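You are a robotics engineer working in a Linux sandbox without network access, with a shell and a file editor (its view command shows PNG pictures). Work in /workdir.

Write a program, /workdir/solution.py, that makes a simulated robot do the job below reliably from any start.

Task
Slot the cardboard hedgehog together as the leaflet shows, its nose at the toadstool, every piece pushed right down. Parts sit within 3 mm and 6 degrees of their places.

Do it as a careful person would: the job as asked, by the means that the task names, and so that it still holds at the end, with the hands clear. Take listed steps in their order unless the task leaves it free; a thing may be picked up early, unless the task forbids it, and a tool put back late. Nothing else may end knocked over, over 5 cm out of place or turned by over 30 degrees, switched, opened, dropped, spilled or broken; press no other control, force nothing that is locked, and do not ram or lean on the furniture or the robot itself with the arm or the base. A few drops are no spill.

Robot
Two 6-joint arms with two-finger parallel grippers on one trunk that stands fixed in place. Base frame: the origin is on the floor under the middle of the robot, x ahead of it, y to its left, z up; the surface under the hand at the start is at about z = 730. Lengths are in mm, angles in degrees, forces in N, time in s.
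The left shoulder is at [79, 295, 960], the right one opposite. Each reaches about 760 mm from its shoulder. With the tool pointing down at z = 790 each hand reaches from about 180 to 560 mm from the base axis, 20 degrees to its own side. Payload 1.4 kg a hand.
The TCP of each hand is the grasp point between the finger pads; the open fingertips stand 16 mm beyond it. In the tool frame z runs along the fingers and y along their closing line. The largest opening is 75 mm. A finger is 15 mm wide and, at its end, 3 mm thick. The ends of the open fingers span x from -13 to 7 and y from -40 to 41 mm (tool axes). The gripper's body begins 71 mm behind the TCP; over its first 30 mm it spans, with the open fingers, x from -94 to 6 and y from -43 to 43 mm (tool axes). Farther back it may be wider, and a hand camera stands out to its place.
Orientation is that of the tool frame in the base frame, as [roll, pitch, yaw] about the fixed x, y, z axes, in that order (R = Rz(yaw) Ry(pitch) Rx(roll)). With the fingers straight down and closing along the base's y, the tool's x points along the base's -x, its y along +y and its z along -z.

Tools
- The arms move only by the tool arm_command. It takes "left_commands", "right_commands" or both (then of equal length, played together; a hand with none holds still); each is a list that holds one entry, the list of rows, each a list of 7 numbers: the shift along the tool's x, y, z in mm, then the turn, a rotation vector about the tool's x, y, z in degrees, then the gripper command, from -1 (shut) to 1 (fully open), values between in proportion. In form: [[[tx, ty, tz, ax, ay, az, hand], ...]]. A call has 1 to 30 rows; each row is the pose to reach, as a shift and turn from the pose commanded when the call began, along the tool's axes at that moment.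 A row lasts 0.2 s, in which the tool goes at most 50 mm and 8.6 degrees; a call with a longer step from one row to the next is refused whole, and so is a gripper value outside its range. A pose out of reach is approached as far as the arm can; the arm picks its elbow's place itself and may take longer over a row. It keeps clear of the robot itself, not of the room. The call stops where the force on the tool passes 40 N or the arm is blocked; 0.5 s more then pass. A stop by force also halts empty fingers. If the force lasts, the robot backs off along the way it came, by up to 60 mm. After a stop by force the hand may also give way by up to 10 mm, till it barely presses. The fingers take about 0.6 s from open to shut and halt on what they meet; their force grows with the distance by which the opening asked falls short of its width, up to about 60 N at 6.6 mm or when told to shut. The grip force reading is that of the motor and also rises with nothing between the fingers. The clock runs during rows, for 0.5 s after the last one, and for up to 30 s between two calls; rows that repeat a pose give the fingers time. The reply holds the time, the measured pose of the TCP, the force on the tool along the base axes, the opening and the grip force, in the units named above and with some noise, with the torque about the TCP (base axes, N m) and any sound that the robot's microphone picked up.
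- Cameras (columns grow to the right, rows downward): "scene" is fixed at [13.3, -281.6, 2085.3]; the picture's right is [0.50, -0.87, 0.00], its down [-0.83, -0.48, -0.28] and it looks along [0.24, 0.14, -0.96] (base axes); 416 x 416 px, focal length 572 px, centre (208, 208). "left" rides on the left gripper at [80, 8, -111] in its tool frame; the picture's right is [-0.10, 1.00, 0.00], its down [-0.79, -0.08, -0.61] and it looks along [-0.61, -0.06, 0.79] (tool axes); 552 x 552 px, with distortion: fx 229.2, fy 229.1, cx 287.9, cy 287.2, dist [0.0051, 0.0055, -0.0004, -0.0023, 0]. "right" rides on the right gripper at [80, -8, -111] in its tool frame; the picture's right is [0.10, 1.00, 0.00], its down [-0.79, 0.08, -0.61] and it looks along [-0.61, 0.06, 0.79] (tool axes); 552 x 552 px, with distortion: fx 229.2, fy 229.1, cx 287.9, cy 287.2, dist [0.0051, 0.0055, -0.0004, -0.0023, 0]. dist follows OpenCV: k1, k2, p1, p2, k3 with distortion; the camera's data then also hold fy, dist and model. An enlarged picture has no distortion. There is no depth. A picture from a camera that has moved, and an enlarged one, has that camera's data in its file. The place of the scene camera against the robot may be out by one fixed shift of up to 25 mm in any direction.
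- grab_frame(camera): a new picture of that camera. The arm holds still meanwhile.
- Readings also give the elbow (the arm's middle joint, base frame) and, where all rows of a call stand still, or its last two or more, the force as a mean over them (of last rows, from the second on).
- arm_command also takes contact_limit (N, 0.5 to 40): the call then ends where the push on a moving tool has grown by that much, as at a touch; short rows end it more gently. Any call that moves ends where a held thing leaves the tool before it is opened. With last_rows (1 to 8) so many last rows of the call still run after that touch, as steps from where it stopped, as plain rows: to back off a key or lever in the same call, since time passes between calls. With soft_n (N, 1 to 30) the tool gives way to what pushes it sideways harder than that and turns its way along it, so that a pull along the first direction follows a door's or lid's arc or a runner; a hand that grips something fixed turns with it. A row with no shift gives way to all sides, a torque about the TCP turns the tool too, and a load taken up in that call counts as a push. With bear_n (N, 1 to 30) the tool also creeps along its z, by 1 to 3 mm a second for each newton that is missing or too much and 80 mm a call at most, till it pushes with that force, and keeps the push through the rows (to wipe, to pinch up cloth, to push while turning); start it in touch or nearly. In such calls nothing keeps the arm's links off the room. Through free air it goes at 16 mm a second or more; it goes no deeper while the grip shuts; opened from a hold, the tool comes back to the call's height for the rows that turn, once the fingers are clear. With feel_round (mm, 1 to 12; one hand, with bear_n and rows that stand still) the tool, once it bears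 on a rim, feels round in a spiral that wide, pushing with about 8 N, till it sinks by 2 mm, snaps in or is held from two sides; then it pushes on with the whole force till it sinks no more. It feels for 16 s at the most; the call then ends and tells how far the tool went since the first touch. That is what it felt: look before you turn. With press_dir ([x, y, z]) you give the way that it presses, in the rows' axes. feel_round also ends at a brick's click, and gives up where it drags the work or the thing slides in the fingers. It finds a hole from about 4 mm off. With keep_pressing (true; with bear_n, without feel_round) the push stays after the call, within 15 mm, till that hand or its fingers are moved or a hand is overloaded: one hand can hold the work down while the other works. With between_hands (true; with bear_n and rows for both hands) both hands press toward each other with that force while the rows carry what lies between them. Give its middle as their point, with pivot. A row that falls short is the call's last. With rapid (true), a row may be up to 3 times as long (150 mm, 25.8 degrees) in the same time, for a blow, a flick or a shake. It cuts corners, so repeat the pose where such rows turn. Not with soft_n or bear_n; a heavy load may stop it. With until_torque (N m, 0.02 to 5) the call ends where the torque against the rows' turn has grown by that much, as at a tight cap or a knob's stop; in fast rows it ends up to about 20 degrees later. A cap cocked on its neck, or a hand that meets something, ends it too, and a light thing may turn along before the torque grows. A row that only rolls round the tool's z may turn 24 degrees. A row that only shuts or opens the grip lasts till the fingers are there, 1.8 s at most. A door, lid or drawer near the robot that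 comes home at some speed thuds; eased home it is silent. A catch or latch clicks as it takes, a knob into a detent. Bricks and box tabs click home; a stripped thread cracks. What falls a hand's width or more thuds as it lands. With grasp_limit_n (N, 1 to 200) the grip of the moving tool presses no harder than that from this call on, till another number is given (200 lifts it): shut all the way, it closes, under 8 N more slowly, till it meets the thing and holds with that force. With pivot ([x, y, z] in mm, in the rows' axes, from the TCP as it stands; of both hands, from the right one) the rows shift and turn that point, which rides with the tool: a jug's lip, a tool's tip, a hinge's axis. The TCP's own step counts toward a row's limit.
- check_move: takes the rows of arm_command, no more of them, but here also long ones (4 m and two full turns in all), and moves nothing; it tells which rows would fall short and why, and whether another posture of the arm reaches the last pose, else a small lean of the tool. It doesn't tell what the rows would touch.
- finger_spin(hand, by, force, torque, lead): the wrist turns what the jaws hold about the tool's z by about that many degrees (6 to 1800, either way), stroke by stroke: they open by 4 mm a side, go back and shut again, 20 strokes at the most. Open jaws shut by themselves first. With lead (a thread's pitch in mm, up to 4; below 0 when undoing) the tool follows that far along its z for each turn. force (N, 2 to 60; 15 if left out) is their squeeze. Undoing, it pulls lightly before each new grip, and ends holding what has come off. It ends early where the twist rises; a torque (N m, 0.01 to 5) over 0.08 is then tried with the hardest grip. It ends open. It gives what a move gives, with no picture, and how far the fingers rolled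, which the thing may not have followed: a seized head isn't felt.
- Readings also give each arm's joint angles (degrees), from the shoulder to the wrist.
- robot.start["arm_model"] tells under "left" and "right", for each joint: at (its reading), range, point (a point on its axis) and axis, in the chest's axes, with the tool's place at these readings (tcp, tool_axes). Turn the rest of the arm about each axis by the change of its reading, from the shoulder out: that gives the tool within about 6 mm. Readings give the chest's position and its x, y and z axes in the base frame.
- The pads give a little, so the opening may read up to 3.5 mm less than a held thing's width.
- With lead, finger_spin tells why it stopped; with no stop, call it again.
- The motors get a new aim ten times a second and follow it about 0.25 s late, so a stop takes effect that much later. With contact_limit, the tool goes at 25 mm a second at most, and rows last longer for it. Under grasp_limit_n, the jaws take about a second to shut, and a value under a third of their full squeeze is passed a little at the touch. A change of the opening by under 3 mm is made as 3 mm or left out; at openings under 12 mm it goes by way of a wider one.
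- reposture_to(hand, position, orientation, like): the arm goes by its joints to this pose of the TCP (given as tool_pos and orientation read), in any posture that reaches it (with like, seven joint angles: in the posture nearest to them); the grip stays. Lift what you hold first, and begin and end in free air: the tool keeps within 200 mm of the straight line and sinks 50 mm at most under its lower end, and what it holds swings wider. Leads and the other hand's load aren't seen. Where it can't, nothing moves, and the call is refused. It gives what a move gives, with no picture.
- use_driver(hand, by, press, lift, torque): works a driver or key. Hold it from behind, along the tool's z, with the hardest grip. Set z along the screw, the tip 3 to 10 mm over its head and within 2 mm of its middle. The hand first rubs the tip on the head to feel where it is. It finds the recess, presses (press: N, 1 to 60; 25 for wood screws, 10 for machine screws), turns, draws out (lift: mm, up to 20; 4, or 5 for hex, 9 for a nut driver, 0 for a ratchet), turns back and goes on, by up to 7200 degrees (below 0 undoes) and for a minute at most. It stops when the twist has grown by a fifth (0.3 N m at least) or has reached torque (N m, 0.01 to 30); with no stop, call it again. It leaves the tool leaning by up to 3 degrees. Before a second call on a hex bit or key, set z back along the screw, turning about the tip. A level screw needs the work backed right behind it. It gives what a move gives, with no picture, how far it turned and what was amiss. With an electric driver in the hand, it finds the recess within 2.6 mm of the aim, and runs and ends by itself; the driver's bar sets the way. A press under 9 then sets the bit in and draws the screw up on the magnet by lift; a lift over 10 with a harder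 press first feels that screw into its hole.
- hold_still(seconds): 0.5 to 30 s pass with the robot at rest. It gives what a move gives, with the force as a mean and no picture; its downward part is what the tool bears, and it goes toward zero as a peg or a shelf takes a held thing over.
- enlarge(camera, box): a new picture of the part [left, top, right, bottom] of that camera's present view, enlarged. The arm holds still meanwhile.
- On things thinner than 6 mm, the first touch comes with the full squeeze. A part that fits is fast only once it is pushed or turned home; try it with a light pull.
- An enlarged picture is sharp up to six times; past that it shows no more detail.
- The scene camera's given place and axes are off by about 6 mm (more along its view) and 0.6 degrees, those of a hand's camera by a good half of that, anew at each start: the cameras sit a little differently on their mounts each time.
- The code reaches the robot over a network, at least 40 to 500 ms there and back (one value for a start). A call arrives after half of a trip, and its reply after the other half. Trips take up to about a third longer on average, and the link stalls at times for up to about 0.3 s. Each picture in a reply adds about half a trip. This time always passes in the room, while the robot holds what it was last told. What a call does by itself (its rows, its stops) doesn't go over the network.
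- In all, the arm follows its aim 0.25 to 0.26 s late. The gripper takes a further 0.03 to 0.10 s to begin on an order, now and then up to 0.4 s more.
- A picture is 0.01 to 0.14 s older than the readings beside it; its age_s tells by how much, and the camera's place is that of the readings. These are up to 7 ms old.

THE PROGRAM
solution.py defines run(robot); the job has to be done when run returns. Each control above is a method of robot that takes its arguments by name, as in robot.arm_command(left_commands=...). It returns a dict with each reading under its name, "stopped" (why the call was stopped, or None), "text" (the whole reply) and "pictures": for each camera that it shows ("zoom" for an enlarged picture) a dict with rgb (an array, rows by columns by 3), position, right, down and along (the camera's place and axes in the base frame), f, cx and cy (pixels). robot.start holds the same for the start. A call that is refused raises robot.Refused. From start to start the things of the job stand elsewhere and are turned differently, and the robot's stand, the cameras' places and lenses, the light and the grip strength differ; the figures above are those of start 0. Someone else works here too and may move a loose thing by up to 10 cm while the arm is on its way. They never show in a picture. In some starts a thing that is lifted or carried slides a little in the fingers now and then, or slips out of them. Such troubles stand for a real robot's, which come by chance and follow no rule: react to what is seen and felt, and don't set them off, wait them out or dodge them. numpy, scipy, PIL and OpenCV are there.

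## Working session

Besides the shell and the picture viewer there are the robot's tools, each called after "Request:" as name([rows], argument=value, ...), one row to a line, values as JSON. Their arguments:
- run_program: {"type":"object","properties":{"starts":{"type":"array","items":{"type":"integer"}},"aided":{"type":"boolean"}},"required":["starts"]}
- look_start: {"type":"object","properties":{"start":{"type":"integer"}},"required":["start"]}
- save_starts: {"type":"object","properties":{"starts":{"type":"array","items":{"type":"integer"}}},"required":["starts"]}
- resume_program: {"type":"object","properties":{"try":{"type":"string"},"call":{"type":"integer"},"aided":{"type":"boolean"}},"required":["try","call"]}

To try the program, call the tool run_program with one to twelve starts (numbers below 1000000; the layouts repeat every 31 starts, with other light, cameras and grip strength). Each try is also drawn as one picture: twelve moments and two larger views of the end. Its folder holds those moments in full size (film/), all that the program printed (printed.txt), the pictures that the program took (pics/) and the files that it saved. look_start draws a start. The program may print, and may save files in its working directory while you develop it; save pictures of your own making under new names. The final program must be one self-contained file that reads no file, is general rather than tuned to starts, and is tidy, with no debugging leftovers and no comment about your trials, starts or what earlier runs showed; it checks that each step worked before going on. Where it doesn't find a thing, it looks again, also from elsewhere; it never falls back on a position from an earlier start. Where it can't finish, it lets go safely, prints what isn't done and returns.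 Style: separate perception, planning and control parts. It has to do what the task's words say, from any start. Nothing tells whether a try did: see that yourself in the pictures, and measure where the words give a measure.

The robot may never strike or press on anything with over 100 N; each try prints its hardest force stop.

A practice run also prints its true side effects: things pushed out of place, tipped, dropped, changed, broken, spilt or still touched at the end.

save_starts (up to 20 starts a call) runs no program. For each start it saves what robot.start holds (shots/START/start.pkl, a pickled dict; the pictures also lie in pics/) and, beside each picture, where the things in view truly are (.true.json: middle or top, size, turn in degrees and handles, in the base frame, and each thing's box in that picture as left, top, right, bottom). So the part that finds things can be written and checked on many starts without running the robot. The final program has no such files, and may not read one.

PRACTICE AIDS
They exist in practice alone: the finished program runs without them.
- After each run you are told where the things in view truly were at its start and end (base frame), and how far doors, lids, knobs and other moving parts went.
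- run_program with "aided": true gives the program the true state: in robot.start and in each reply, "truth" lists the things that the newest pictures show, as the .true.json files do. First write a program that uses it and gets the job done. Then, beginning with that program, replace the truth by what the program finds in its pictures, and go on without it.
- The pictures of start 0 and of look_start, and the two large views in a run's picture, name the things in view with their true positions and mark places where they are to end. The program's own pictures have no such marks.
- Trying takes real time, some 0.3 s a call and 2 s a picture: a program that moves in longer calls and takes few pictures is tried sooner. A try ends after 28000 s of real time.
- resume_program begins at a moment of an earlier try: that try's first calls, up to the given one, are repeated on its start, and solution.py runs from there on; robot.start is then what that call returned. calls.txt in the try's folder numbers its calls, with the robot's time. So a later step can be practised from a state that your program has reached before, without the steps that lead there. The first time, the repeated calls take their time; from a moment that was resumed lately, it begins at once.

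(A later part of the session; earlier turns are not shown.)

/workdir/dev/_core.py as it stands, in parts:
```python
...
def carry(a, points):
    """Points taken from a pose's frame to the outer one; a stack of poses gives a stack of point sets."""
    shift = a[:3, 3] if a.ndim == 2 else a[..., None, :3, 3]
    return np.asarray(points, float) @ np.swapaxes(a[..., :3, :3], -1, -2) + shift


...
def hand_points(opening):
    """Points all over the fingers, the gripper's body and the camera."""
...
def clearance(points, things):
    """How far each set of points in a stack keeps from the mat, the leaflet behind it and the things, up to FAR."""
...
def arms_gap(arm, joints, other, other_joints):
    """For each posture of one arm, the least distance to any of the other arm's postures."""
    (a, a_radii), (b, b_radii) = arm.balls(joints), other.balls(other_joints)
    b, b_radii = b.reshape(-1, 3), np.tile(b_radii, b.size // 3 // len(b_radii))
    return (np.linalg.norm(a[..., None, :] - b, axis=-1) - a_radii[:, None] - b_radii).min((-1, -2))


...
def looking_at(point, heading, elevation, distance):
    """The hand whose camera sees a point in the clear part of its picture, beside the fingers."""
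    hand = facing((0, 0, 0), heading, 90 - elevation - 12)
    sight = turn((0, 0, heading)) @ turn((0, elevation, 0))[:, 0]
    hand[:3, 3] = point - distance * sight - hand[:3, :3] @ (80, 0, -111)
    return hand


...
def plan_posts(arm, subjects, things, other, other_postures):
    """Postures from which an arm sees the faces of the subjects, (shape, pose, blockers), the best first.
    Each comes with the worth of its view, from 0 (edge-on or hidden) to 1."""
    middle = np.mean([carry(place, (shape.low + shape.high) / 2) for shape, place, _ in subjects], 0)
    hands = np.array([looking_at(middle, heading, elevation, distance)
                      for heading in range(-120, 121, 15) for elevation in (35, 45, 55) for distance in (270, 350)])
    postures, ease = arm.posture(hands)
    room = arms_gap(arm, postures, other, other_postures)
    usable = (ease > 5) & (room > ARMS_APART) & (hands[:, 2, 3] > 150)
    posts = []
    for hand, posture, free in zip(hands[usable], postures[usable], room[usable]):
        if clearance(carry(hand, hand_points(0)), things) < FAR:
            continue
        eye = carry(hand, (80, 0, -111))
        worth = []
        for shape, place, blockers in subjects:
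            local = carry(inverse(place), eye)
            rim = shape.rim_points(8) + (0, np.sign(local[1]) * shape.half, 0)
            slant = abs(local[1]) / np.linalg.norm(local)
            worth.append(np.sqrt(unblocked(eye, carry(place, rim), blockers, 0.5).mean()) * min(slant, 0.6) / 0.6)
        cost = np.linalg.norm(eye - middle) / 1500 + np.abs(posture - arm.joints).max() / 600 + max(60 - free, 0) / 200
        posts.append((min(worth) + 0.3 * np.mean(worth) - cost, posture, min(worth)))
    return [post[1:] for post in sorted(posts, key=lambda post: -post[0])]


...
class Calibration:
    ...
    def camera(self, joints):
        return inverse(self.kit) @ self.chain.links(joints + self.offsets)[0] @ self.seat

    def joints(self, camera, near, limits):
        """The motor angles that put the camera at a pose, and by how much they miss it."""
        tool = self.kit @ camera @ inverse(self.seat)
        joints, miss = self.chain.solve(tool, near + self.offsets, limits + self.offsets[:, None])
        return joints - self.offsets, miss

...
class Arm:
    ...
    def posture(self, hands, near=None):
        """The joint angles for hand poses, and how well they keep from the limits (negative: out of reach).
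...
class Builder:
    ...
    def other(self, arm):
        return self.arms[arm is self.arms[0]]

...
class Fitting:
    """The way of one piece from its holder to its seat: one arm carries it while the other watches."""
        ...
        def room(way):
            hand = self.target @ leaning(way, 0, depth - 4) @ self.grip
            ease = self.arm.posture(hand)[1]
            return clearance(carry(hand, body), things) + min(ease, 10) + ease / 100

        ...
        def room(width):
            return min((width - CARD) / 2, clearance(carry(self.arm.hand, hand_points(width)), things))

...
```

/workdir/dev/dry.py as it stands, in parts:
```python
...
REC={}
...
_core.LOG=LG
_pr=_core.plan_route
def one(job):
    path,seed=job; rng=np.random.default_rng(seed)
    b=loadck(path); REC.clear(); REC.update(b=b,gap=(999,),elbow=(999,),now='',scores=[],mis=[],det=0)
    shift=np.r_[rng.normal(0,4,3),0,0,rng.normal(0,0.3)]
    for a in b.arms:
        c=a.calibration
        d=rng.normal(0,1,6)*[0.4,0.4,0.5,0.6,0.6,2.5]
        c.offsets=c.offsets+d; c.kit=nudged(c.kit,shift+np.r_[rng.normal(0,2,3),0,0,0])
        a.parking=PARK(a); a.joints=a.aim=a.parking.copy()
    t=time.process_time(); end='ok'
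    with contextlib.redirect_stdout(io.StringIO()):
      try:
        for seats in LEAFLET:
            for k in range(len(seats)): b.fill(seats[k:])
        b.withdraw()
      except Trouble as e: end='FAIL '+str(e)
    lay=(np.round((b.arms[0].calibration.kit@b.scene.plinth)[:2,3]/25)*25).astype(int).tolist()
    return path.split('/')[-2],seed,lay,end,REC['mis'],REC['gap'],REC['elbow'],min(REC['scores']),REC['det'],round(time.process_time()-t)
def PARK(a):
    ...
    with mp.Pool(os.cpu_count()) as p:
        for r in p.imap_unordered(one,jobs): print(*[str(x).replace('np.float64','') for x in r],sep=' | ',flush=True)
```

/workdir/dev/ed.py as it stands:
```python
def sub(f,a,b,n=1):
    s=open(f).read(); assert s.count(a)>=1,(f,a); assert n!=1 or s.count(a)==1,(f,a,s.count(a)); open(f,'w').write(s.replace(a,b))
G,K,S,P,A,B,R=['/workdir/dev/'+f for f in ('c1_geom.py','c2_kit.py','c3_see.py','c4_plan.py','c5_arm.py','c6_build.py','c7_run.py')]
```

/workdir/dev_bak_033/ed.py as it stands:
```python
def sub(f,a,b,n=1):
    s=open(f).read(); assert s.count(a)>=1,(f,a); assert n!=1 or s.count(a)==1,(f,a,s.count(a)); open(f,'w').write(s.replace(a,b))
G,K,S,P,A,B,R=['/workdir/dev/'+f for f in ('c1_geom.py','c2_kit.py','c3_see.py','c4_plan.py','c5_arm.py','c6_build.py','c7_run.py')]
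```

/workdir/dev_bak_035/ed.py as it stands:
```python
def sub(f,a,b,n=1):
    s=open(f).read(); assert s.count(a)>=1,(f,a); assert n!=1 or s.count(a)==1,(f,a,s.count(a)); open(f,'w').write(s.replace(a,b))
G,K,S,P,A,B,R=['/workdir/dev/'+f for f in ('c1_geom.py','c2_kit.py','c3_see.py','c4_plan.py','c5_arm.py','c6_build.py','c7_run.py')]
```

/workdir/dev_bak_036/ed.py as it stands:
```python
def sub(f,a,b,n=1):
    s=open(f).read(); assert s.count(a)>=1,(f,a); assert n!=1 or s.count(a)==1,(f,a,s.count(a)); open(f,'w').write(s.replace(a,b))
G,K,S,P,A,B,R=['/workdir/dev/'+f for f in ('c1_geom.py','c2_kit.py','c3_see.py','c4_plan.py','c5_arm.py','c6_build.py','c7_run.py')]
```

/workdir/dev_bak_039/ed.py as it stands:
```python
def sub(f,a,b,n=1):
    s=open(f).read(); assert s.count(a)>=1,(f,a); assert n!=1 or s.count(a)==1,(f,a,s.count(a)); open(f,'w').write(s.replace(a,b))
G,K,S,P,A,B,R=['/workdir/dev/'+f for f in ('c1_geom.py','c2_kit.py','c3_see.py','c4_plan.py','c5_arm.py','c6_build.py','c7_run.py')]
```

```bash
sleep 570; cd /workdir; wc -l dry2.txt; grep -v "| ok | \[\] |" dry2.txt | cut -c1-250
```

```text
62 dry2.txt
039_start237978 | 213 | [400, -75] | FAIL there is no place to watch from | [('red rib', 'there is no place to watch from'), ('red rib', 'there is no place to watch from'), ('red rib', 'there is no place to watch from'), ('red rib', 'there is no plac
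035_start500031 | 242 | [450, -75] | FAIL there is no place to watch from | [('red rib', 'there is no place to watch from'), ('red rib', 'there is no place to watch from'), ('red rib', 'there is no place to watch from'), ('red rib', 'there is no plac
039_start485028 | 252 | [525, -100] | FAIL there is no place to watch from | [('red rib', 'there is no place to watch from'), ('red rib', 'there is no place to watch from'), ('red rib', 'there is no place to watch from'), ('red rib', 'there is no pla
```

```bash
sleep 575; cd /workdir; wc -l dry2.txt; grep -v "| ok | \[\] |" dry2.txt | cut -c1-250; cat > dev/drysum.py <<'E'
import sys,re
R=[l.rstrip().split(' | ') for l in open(sys.argv[1])]
num=lambda s: float(re.findall(r'-?\d+\.?\d*',s)[0])
for col,name in ((5,'gap'),(6,'elbow'),(7,'score')):
    print(name)
    for r in sorted(R,key=lambda r:num(r[col]))[:5]: print('   ',r[0],r[1],r[2],r[col])
E
python3 dev/drysum.py dry2.txt
```

```text
94 dry2.txt
039_start237978 | 213 | [400, -75] | FAIL there is no place to watch from | [('red rib', 'there is no place to watch from'), ('red rib', 'there is no place to watch from'), ('red rib', 'there is no place to watch from'), ('red rib', 'there is no plac
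035_start500031 | 242 | [450, -75] | FAIL there is no place to watch from | [('red rib', 'there is no place to watch from'), ('red rib', 'there is no place to watch from'), ('red rib', 'there is no place to watch from'), ('red rib', 'there is no plac
039_start485028 | 252 | [525, -100] | FAIL there is no place to watch from | [('red rib', 'there is no place to watch from'), ('red rib', 'there is no place to watch from'), ('red rib', 'there is no place to watch from'), ('red rib', 'there is no pla
gap
    039_start639127 218 [425, -100] ((30.5), 'yellow rib', 'left')
    035_start500046 280 [475, -150] ((31.1), 'leg arch', 'left')
    035_start408 202 [475, -50] ((32.8), 'yellow rib', 'left')
    035_start989230 248 [475, -75] ((32.9), 'yellow rib', 'left')
    042_start30497 273 [525, 25] ((33.0), 'orange rib', 'left')
elbow
    039_start639127 218 [425, -100] ((22.4), 'yellow rib', 'left')
    035_start724985 282 [550, 0] ((22.4), 'flank', 'right')
    035_start724985 208 [550, 0] ((31.1), 'flank', 'right')
    035_start268853 237 [475, 0] ((35.8), 'nose', 'right')
    035_start724985 245 [550, 0] ((37.5), 'apple', 'right')
score
    035_start724985 245 [550, 0] ((8.5), 'apple', 'right')
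    040_start462181 267 [525, -100] ((9.7), 'apple', 'right')
    035_start724985 208 [550, 0] ((10.2), 'apple', 'right')
    035_start268853 237 [475, 0] ((10.4), 'nose', 'right')
    035_start724985 282 [550, 0] ((10.4), 'apple', 'right')
```

```bash
cd /workdir/dev; cat > dry3.py <<'E'
from dry import *
import traceback
pp=_core.plan_posts; pr=_core.plan_route
W=sys.argv[1]
def P(arm,subjects,things,other,op):
    r=pp(arm,subjects,things,other,op)
    if REC['now']==W: sys.stderr.write(f"posts for {arm.side} at {arm.joints.round()} other {other.joints.round()} seat {subjects[1][1][:3,3].round()} sweep {len(op)}: {len(r)} {[round(w,2) for _,w in r[:10]]}\n")
    return r
def R(arm,goal,body,things,other):
    r=pr(arm,goal,body,things,other)
    if REC['now']==W: sys.stderr.write(f"   route {arm.side} {goal.round()} {r is not None} ends {arms_gap(arm,np.array([arm.joints,goal]),other,other.joints).round()}\n")
    return r
_core.plan_posts=P; _core.plan_route=R
for d,s in zip(sys.argv[2::2],sys.argv[3::2]): print(one((f'/workdir/runs/{d}/ck_0.pkl',int(s)))[3])
E
python3 dry3.py "red rib" 039_start237978 213 2>&1 | head -30; python3 dry3.py "red rib" 039_start485028 252 2>&1 | head -30
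```

```text
Traceback (most recent call last):
  File "/workdir/dev/dry3.py", line 3, in <module>
    pp=_core.plan_posts; pr=_core.plan_route
       ^^^^^
NameError: name '_core' is not defined
Traceback (most recent call last):
  File "/workdir/dev/dry3.py", line 3, in <module>
    pp=_core.plan_posts; pr=_core.plan_route
       ^^^^^
NameError: name '_core' is not defined
```

```bash
cd /workdir/dev; sed -i 's/^import traceback/import traceback,_core/' dry3.py; python3 dry3.py "red rib" 039_start237978 213 2>&1 | head -26; python3 dry3.py "red rib" 039_start485028 252 2>&1 | head -26
```

```text
   route right [-25.   0. 105.  60.  90.   0.] True ends [ 56. 333.]
   route left [ 24.  -2. 133.  35.  96.  24.] True ends [333. 428.]
   route left [ 8. 30. 98. 38. 94.  8.] True ends [429. 510.]
posts for right at [-25.   0. 105.  60.  90.   0.] other [ 8. 28. 96. 41. 94.  8.] seat [10. 12. 56.] sweep 19: 0 []
   route left [ 10.   9. 128.   4.  98.   8.] True ends [510. 506.]
   route left [ 52.  35.  76.  41. 119.  47.] True ends [506. 228.]
posts for right at [-25.   0. 105.  60.  90.   0.] other [ 52.  35.  76.  41. 119.  47.] seat [10. 12. 56.] sweep 3: 0 []
   route left [ 10.  11. 130.  -0.  98.   8.] True ends [228. 506.]
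   route left [-25.   0. 105.  60.  90.   0.] True ends [506. 527.]
posts for right at [-25.   0. 105.  60.  90.   0.] other [-25.   0. 105.  60.  90.   0.] seat [10. 12. 56.] sweep 21: 0 []
   route left [ 10.   9. 128.   4.  98.   8.] True ends [527. 506.]
   route left [ 52.  35.  76.  41. 119.  47.] True ends [506. 228.]
posts for right at [-25.   0. 105.  60.  90.   0.] other [ 52.  35.  76.  41. 119.  47.] seat [10. 12. 56.] sweep 3: 0 []
   route left [ 10.  11. 130.  -0.  98.   8.] True ends [228. 506.]
   route left [-25.   0. 105.  60.  90.   0.] True ends [506. 527.]
posts for right at [-25.   0. 105.  60.  90.   0.] other [-25.   0. 105.  60.  90.   0.] seat [10. 12. 56.] sweep 21: 0 []
   route left [ 10.   9. 128.   4.  98.   8.] True ends [527. 506.]
   route left [ 52.  35.  76.  41. 119.  47.] True ends [506. 228.]
posts for right at [-25.   0. 105.  60.  90.   0.] other [ 52.  35.  76.  41. 119.  47.] seat [10. 12. 56.] sweep 3: 0 []
   route left [ 10.  11. 130.  -0.  98.   8.] True ends [228. 506.]
   route left [-25.   0. 105.  60.  90.   0.] True ends [506. 527.]
posts for right at [-25.   0. 105.  60.  90.   0.] other [-25.   0. 105.  60.  90.   0.] seat [10. 12. 56.] sweep 21: 0 []
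   route left [ 10.   9. 128.   4.  98.   8.] True ends [527. 506.]
   route left [ 52.  35.  76.  41. 119.  47.] True ends [506. 228.]
posts for right at [-25.   0. 105.  60.  90.   0.] other [ 52.  35.  76.  41. 119.  47.] seat [10. 12. 56.] sweep 3: 0 []
   route left [ 10.  11. 130.  -0.  98.   8.] True ends [228. 506.]
posts for right at [ 22.  31.  78.  44. 100.  20.] other [ 28.  35.  48.  63.  62. -36.] seat [10. 12. 56.] sweep 34: 0 []
   route right [-25.   0. 105.  60.  90.   0.] True ends [ 58. 361.]
   route left [ 36.  -4. 151. -13. 117.  28.] True ends [361. 406.]
   route left [ 50.  48.  60.  33. 127.  40.] True ends [406. 222.]
posts for right at [-25.   0. 105.  60.  90.   0.] other [ 50.  48.  60.  33. 127.  40.] seat [10. 12. 56.] sweep 3: 0 []
   route left [ 36.   0. 152. -18. 117.  28.] True ends [222. 407.]
   route left [-25.   0. 105.  60.  90.   0.] True ends [406. 527.]
posts for right at [-25.   0. 105.  60.  90.   0.] other [-25.   0. 105.  60.  90.   0.] seat [10. 12. 56.] sweep 30: 0 []
   route left [ 36.  -4. 151. -13. 117.  28.] True ends [527. 406.]
   route left [ 50.  48.  60.  33. 127.  40.] True ends [406. 222.]
posts for right at [-25.   0. 105.  60.  90.   0.] other [ 50.  48.  60.  33. 127.  40.] seat [10. 12. 56.] sweep 3: 0 []
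   route left [ 36.   0. 152. -18. 117.  28.] True ends [222. 407.]
   route left [-25.   0. 105.  60.  90.   0.] True ends [406. 527.]
posts for right at [-25.   0. 105.  60.  90.   0.] other [-25.  -0. 105.  60.  90.   0.] seat [10. 12. 56.] sweep 30: 0 []
   route left [ 36.  -4. 151. -13. 117.  28.] True ends [527. 406.]
   route left [ 50.  48.  60.  33. 127.  40.] True ends [406. 222.]
posts for right at [-25.   0. 105.  60.  90.   0.] other [ 50.  48.  60.  33. 127.  40.] seat [10. 12. 56.] sweep 3: 0 []
   route left [ 36.   0. 152. -18. 117.  28.] True ends [222. 407.]
   route left [-25.   0. 105.  60.  90.   0.] True ends [406. 527.]
posts for right at [-25.   0. 105.  60.  90.   0.] other [-25.   0. 105.  60.  90.   0.] seat [10. 12. 56.] sweep 30: 0 []
   route left [ 36.  -4. 151. -13. 117.  28.] True ends [527. 406.]
   route left [ 50.  48.  60.  33. 127.  40.] True ends [406. 222.]
posts for right at [-25.   0. 105.  60.  90.   0.] other [ 50.  48.  60.  33. 127.  40.] seat [10. 12. 56.] sweep 3: 0 []
   route left [ 36.   0. 152. -18. 117.  28.] True ends [222. 407.]
FAIL there is no place to watch from
```

```bash
cd /workdir/dev; cat > dry4.py <<'E'
from dry import *
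import _core
pp=_core.plan_posts
def P(arm,subjects,things,other,op):
    r=pp(arm,subjects,things,other,op)
    if not r and len(op)<5:
        middle=np.mean([carry(place,(s.low+s.high)/2) for s,place,_ in subjects],0)
        opts=[(h,e,d) for h in range(-120,121,15) for e in (35,45,55) for d in (270,350)]
        hands=np.array([looking_at(middle,*o) for o in opts])
        q,ease=arm.posture(hands); room=arms_gap(arm,q,other,op)
        arm.outward*=-1; q2,e2=arm.posture(hands); arm.outward*=-1; room2=arms_gap(arm,q2,other,op)
        for k,o in enumerate(opts):
            if max(ease[k],e2[k])>0 and max(room[k],room2[k])>0: sys.stderr.write(f"{o} ease {ease[k]:.0f} {e2[k]:.0f} room {room[k]:.0f} {room2[k]:.0f} z {hands[k,2,3]:.0f} clr {clearance(carry(hands[k],hand_points(0)),things):.0f} {q[k].round()}\n")
        os._exit(0)
    return r
_core.plan_posts=P
one((f'/workdir/runs/{sys.argv[1]}/ck_0.pkl',int(sys.argv[2])))
E
python3 dry4.py 039_start237978 213 2>&1 | head -50 & python3 dry4.py 039_start485028 252 > /tmp/o2 2>&1; wait; echo; head -50 /tmp/o2; tail -26 ../dry2.txt | grep -v "| ok | \[\] |" | cut -c1-200
```

```text
(45, 35, 350) ease 28 28 room 9 9 z 288 clr 15 [ 26. -23. 117.  44.  76. -16.]
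(60, 35, 350) ease 26 26 room 26 26 z 288 clr 15 [ 13. -14. 109.  52.  59. -40.]
(75, 35, 350) ease 19 19 room 34 34 z 288 clr 15 [  6.   1.  95.  65.  50. -64.]
(75, 45, 350) ease 10 10 room 11 11 z 311 clr 15 [ 16.   9.  78.  75.  61. -56.]

(45, 35, 350) ease 22 22 room 17 17 z 288 clr 15 [  9.  -1.  98.  48.  66. -27.]
(45, 45, 350) ease 14 14 room 2 2 z 311 clr 15 [ 15.  14.  71.  68.  74. -26.]
(60, 35, 350) ease 18 18 room 35 35 z 288 clr 15 [  2.  12.  82.  62.  54. -49.]
(60, 45, 350) ease 7 7 room 19 19 z 311 clr 15 [ 10.  25.  55.  79.  65. -45.]
(75, 35, 350) ease 0 0 room 54 54 z 288 clr 15 [ -1.  32.  53.  86.  48. -71.]
```

```bash
cd /workdir/dev && cat > e45.py <<'E'
from ed import *
sub(P,'''    hands = np.array([looking_at(middle, heading, elevation, distance)
                      for heading in range(-120, 121, 15) for elevation in (35, 45, 55) for distance in (270, 350)])
''','''    hands = np.array([looking_at(middle, heading, elevation, distance) for heading in range(-120, 121, 15)
                      for elevation in (35, 45, 55) for distance in (270, 350, 420)])
''')
sub(P,'''        cost = np.linalg.norm(eye - middle) / 1500 + np.abs(posture - arm.joints).max() / 600 + max(60 - free, 0) / 200
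''','''        cost = np.interp(np.linalg.norm(eye - middle), (270, 350, 420), (0, 0.05, 0.25))
        cost += np.abs(posture - arm.joints).max() / 600 + max(60 - free, 0) / 200
''')
E
PYTHONPATH=. python3 e45.py
python3 - <<'E'
s=open('dry.py').read()
s=s.replace("_pr=_core.plan_route\n","""_pp=_core.plan_posts
def PP(arm,subjects,things,other,op):
    r=_pp(arm,subjects,things,other,op); REC['posts']=r; REC['mid']=np.mean([carry(place,(s.low+s.high)/2) for s,place,_ in subjects],0); return r
_core.plan_posts=PP
_pw=Fitting.post_watcher
def PW(self,*a,**k):
    ok=_pw(self,*a,**k)
    if ok:
        w=min(REC['posts'],key=lambda p:np.abs(p[0]-self.watcher.joints).max())[1]
        REC['worth'].append((round(w,2),REC['now'],len(REC['posts'])))
        REC['far']+=np.linalg.norm(self.watcher.calibration.camera(self.watcher.joints)[:3,3]-REC['mid'])>390
        REC['late']+=len(a)==1
    return ok
Fitting.post_watcher=PW
""").replace("det=0)","det=0,worth=[],far=0,late=0)").replace("round(time.process_time()-t)","round(time.process_time()-t),min(REC['worth']),'far %d late %d'%(REC['far'],REC['late'])")
open('dry.py','w').write(s)
E
cat > dry5.py <<'E'
from dry import *
for d,s in zip(sys.argv[1::2],sys.argv[2::2]): print(*[str(x).replace('np.float64','') for x in one((f'/workdir/runs/{d}/ck_0.pkl',int(s)))],sep=' | ')
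E
pgrep -f dry.py; python3 dry5.py 039_start237978 213 035_start500031 242 039_start485028 252; (python3 dry.py 148 400 035 039 040 042 > ../dry3.txt 2>&1 &) ; sleep 440; cut -d'|' -f1,3,4,11,12 ../dry3.txt
```

```text
10719
10728
10729
039_start237978 | 213 | [400, -75] | ok | [] | ((33.5), 'leg arch', 'left') | ((53.9), 'brown rib', 'right') | ((16.0), 'apple', 'right') | 2 | 37 | ((0.55), 'orange rib', 8) | far 7 late 1
035_start500031 | 242 | [450, -75] | ok | [] | ((38.9), 'leg arch', 'left') | ((44.2), 'brown rib', 'right') | ((14.6), 'apple', 'right') | 1 | 25 | ((0.55), 'orange rib', 9) | far 7 late 1
039_start485028 | 252 | [525, -100] | ok | [] | ((40.6), 'yellow rib', 'left') | ((42.0), 'toadstool', 'right') | ((11.3), 'apple', 'right') | 0 | 28 | ((0.53), 'orange rib', 4) | far 2 late 1
Still running in the background as job /tmp/bash_jobs.1000/e41dcb251aef (pid 10964).
```

```bash
cd /workdir && cat solution.py && ps aux | grep dry | head; wc -l dry3.txt dry2.txt; grep -v "| ok | \[\] |" dry3.txt | head -20; python3 dev/drysum.py dry3.txt; wc -l dev/c*.py
```

```text
def run(robot):
    print(robot.start.get("stopped")); print(robot.start["text"])
agent    11128  0.0  0.0   4320  2692 ?        S    00:35   0:00 grep dry
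   10 dry3.txt
  118 dry2.txt
  128 total
gap
    035_start268853 400 [475, 0] ((32.0), 'yellow rib', 'left')
    035_start500030 404 [425, -100] ((32.7), 'yellow rib', 'left')
    035_start724985 408 [550, 0] ((34.0), 'toadstool', 'right')
    035_start500046 406 [475, -150] ((34.1), 'toadstool', 'right')
    035_start500031 405 [450, -50] ((35.4), 'yellow rib', 'left')
elbow
    035_start724985 408 [550, 0] ((40.4), 'toadstool', 'right')
    035_start500046 406 [475, -150] ((42.3), 'orange rib', 'left')
    035_start778820 409 [475, 0] ((44.1), 'flank', 'right')
    035_start268853 400 [475, 0] ((44.7), 'nose', 'right')
    035_start408 402 [475, -50] ((46.7), 'brown rib', 'right')
score
    035_start724985 408 [550, 0] ((11.5), 'apple', 'right')
    035_start268853 400 [475, 0] ((13.2), 'nose', 'right')
    035_start500031 405 [450, -50] ((14.5), 'red rib', 'left')
    035_start376951 401 [425, -50] ((14.9), 'apple', 'right')
    035_start408 402 [475, -50] ((15.5), 'apple', 'right')
  156 dev/c1_geom.py
  176 dev/c2_kit.py
  482 dev/c3_see.py
  232 dev/c4_plan.py
  220 dev/c5_arm.py
  479 dev/c6_build.py
   17 dev/c7_run.py
   24 dev/camlib.py
   24 dev/catch.py
   16 dev/ck.py
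 1826 total
```

```bash
cd /workdir && cat dev/c4_plan.py
```

```text
# ======================================================================================
# Planning
# ======================================================================================

DOWN = np.diag([-1.0, 1, -1])
PAD = np.array([(x, 0, z) for x in (-4.5, 0.5, 5.5) for z in (15, 11, 7, 4)])
OPEN_TO_TAKE, OPEN_TO_LEAVE = 22.0, 12.0
FAR = 15.0
ARMS_APART = 35.0

Plan = namedtuple("Plan", "score piece seat arm grip")


class Piece:
    """One cardboard piece: its shape, where it is, and whether it has been seen right down in its seat."""

    def __init__(self, name, place):
        self.name, self.shape, self.pose = name, SHAPES[name], place
        self.seated = False


class Scene:
    """What is known of the things on the mat. The plinth is loose, and the seated pieces move with it."""

    def __init__(self):
        self.pieces, self.holders = [], []
        self.surroundings = [(block(260, 1000, 85), pose((-120, 0, 0)))]
        self.plinth, self.plinth_spread = np.eye(4), None

    def on_mat(self, but=None):
        return self.holders + [(piece.shape, piece.pose) for piece in self.pieces if piece is not but]

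    def things(self, but=None):
        return [(PLINTH, self.plinth)] + self.on_mat(but) + self.surroundings

    def empty_holders(self):
        return [(slab, place) for slab, place in self.holders
                if not any(same_spot(place, piece.pose) for piece in self.pieces)]

    def holder_seat(self, name, place):
        return Seat(name, inverse(self.plinth) @ place, HOLDER_HEIGHT)

    def missing(self):
        """The names of the pieces that the hedgehog still lacks."""
        return [seat.name for step in LEAFLET for seat in step][sum(piece.seated for piece in self.pieces):]

    def set_out(self, found):
        """Replaces the pieces that are not yet seated by those found, each of which stands in a holder."""
        self.pieces = [piece for piece in self.pieces if piece.seated] + [Piece(name, place) for name, place in found]
        self.holders += [(HOLDERS[name], place) for name, place in found
                         if not any(same_spot(place, at) for _, at in self.holders)]

    def move_plinth(self, place, spread):
        for piece in self.pieces:
            if piece.seated:
                piece.pose = place @ inverse(self.plinth) @ piece.pose
        self.plinth, self.plinth_spread = place, np.hypot(spread, [0.08, 0.08, 0.04])

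    def doubt_plinth(self, distance):
        self.plinth_spread = np.hypot(self.plinth_spread, np.array([1, 1, 0.4]) * distance)


def facing(position, yaw=0.0, tilt=0.0):
    """A hand that points down, tilted forward by 'tilt' towards the heading 'yaw'."""
    return pose(position, turn((0, 0, yaw)) @ turn((0, -tilt, 0)) @ DOWN)


def clearance(points, things):
    """How far each set of points in a stack keeps from the mat, the leaflet behind it and the things, up to FAR."""
    result = np.minimum(np.minimum(points[..., 2], 115 - 0.9 * points[..., 0] + 0.42 * points[..., 2]), FAR)
    flat, nearest = points.reshape(-1, 3), result.reshape(-1)
    for slab, place in things:
        corners = carry(place, np.stack(np.meshgrid(*zip(slab.low - FAR, slab.high + FAR)), -1).reshape(-1, 3))
        near = np.flatnonzero(flat[:, 2] < corners[:, 2].max())
        near = near[((flat[near] > corners.min(0)) & (flat[near] < corners.max(0))).all(1)]
        nearest[near] = np.minimum(nearest[near], slab.distance(carry(inverse(place), flat[near])))
    return result.min(-1)


def arms_gap(arm, joints, other, other_joints):
    """For each posture of one arm, the least distance to any of the other arm's postures."""
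    (a, a_radii), (b, b_radii) = arm.balls(joints), other.balls(other_joints)
    b, b_radii = b.reshape(-1, 3), np.tile(b_radii, b.size // 3 // len(b_radii))
    return (np.linalg.norm(a[..., None, :] - b, axis=-1) - a_radii[:, None] - b_radii).min((-1, -2))


def grips_on(shape, tilts):
    """Hand poses in a piece's frame with the pads just fully on its faces, and how awkward each is."""
    middle = shape.face_points(2, 0).mean(0)
    offsets = np.array([0, -1, 1, -2, 2, -3, 3]) * (4 if shape.high[0] < 100 else 14)
    depths = np.arange(-140.0, 10)
    grips, costs = [], []
    for yaw in (0, 180):
        for tilt in tilts:
            through = facing(middle, yaw, tilt)
            for offset in offsets:
                pads = PAD + np.stack([0 * depths + offset, 0 * depths, depths], 1)[:, None]
                covered = (shape.beside(carry(through, pads)) < -0.3).all(1)
                if covered.any():
                    grips.append(through @ pose((offset, 0, depths[covered.argmax()] + 1)))
                    aside = abs(carry(grips[-1], PAD.mean(0))[0] - middle[0])
                    costs.append(0.04 * abs(tilt - 10) + 6 * aside / shape.high[0])
    return np.array(grips), np.array(costs)


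def plan_fitting(piece, seat, plinth, arms, things):
    """The best arm and grip to take a piece from where it stands to a seat, either way round if it is symmetric."""
    grips, costs = grips_on(piece.shape, range(-20, 51, 5))
    room_to_take = clearance(carry(piece.pose @ grips, hand_points(OPEN_TO_TAKE)), things)
    ways = [seat] if seat.name == "flank" else [seat, seat._replace(pose=seat.pose @ pose(rotation=(0, 0, 180)))]
    plans = [Plan(-np.inf, piece, seat, None, None)]
    for way in ways:
        target = plinth @ way.pose
        room = np.minimum(room_to_take, clearance(carry(target @ grips, hand_points(OPEN_TO_LEAVE)), things))
        usable = np.flatnonzero(room > 0.5)
        stations = [piece.pose, raised(piece.pose, 35), target, raised(target, seat.depth + 15)]
        swing = np.linalg.norm(gap(piece.pose, target)[3:])
        for arm in arms if len(usable) else ():
            ease = arm.posture(np.array(stations)[:, None] @ grips[usable])[1].min(0)
            across = max(0, -arm.outward * (arm.calibration.kit @ piece.pose)[1, 3])
            merit = np.minimum(ease, 15) + ease / 50 + 2 * np.minimum(room[usable], 3.5)
            score = merit - costs[usable] - swing / 90 - across / 40
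            plans.append(Plan(score.max(), piece, way, arm, grips[usable[score.argmax()]]))
    return max(plans, key=lambda plan: plan.score)


def plan_step(pieces, seats, arms, scene):
    """Shares out the pieces of one step of the leaflet among its seats."""
    table = {}
    for k, seat in enumerate(seats):
        earlier = [(SHAPES[s.name], scene.plinth @ s.pose) for s in seats[:k]]
        for piece in pieces:
            table[piece, k] = plan_fitting(piece, seat, scene.plinth, arms, scene.things(but=piece) + earlier)
    choices = [[table[piece, k] for k, piece in enumerate(order)]
               for order in permutations(pieces, min(len(pieces), len(seats)))]
    return max(choices, key=lambda plans: min(p.score for p in plans) + 0.1 * sum(p.score for p in plans))


def plan_detour(plan, arms, scene):
    """Where no grip reaches both a piece and its seat with ease: the plan to stand the piece in an empty holder
    first, from which one does. None if that is no better."""
    piece, things = plan.piece, scene.things(but=plan.piece)
    best, least = None, plan.score + 4
    for slab, place in scene.empty_holders() if plan.score < 14 else ():
        if slab.high[0] < piece.shape.high[0] + 15:
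            onward = plan_fitting(Piece(piece.name, place), plan.seat, scene.plinth, arms, things)
            if onward.score > least:
                first = plan_fitting(piece, scene.holder_seat(piece.name, place), scene.plinth, arms, things)
                if first.score > least:
                    best, least = first, min(first.score, onward.score)
    return best


def joint_path(corners, spacing=3.0):
    """Postures in even steps from the first corner through the others."""
    path = [corners[0]]
    for a, b in zip(corners, corners[1:]):
        count = int(np.ceil(np.abs(b - a).max() / spacing))
        path += [a + (b - a) * k / count for k in range(1, count + 1)]


def plan_route(arm, goal, body, things, other):
    """A way through joint space to the posture 'goal' that keeps the points 'body', which ride on the hand,
    clear of the things, the arm clear of the other one, and the elbow bent. It rises straight up from its start
    and sinks straight down to its end, by as little as will do. None if there is no such way."""
    ends = np.array([arm.joints, goal])
    hands = arm.hand_at(ends)
    end_room = clearance(carry(hands, body), things)
    least_gap = min(ARMS_APART + 10, arms_gap(arm, ends, other, other.joints).min() - 2)
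    least_bend = min(40, ends[:, 2].min() - 2)
    best, levels = None, range(60, 331, 30)
    for heights in [(0, 0), *zip(levels, levels), *permutations(levels[::2], 2)]:
        lifts = np.maximum(heights - hands[:, 2, 3], 0)
        above = arm.posture(np.array([raised(hand, lift) for hand, lift in zip(hands, lifts)]), ends)[0]
        path = joint_path([ends[0], *above, goal], 1.5)
        along = arm.hand_at(path)
        apart = np.linalg.norm(along[:, None, :2, 3] - hands[:, :2, 3], axis=-1)
        wanted = np.minimum(FAR - 1, (end_room - 1.5 + 0.2 * apart).min(1))
        closest = arms_gap(arm, path, other, other.joints).min()
        lack = max((wanted - clearance(carry(along, body), things)).max(),
                   (least_gap - closest) / 3, (least_bend - path[:, 2].min()) / 4)
        if lack <= 0:
            return path
        if lack < 6 and closest > min(ARMS_APART, least_gap) - 3 and (best is None or lack < best[0]):
            best = lack, path


def looking_at(point, heading, elevation, distance):
    """The hand whose camera sees a point in the clear part of its picture, beside the fingers."""
    hand = facing((0, 0, 0), heading, 90 - elevation - 12)
    sight = turn((0, 0, heading)) @ turn((0, elevation, 0))[:, 0]
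    hand[:3, 3] = point - distance * sight - hand[:3, :3] @ (80, 0, -111)
    return hand


def plan_overview(arm, point, elevation):
    """The posture from which an arm looks down on a point, as nearly at the given elevation as it can."""
    options = [(heading, elevation + steeper, distance) for heading in range(-45, 46, 15)
               for steeper in (6, 0, -6, -12, -18) for distance in (370, 330)]
    postures, ease = arm.posture(np.array([looking_at(np.asarray(point, float), *option) for option in options]))
    cost = np.abs(np.array(options) - (0, elevation, 370)) @ [0.02, 0.1, 0.01]
    return postures[(np.minimum(ease, 5) - cost).argmax()]


def plan_posts(arm, subjects, things, other, other_postures):
    """Postures from which an arm sees the faces of the subjects, (shape, pose, blockers), the best first.
    Each comes with the worth of its view, from 0 (edge-on or hidden) to 1."""
    middle = np.mean([carry(place, (shape.low + shape.high) / 2) for shape, place, _ in subjects], 0)
    hands = np.array([looking_at(middle, heading, elevation, distance) for heading in range(-120, 121, 15)
                      for elevation in (35, 45, 55) for distance in (270, 350, 420)])
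    postures, ease = arm.posture(hands)
    room = arms_gap(arm, postures, other, other_postures)
    usable = (ease > 5) & (room > ARMS_APART) & (hands[:, 2, 3] > 150)
    posts = []
    for hand, posture, free in zip(hands[usable], postures[usable], room[usable]):
        if clearance(carry(hand, hand_points(0)), things) < FAR:
            continue
        eye = carry(hand, (80, 0, -111))
        worth = []
        for shape, place, blockers in subjects:
            local = carry(inverse(place), eye)
            rim = shape.rim_points(8) + (0, np.sign(local[1]) * shape.half, 0)
            slant = abs(local[1]) / np.linalg.norm(local)
            worth.append(np.sqrt(unblocked(eye, carry(place, rim), blockers, 0.5).mean()) * min(slant, 0.6) / 0.6)
        cost = np.interp(np.linalg.norm(eye - middle), (270, 350, 420), (0, 0.05, 0.25))
        cost += np.abs(posture - arm.joints).max() / 600 + max(60 - free, 0) / 200
        posts.append((min(worth) + 0.3 * np.mean(worth) - cost, posture, min(worth)))
    return [post[1:] for post in sorted(posts, key=lambda post: -post[0])]
```

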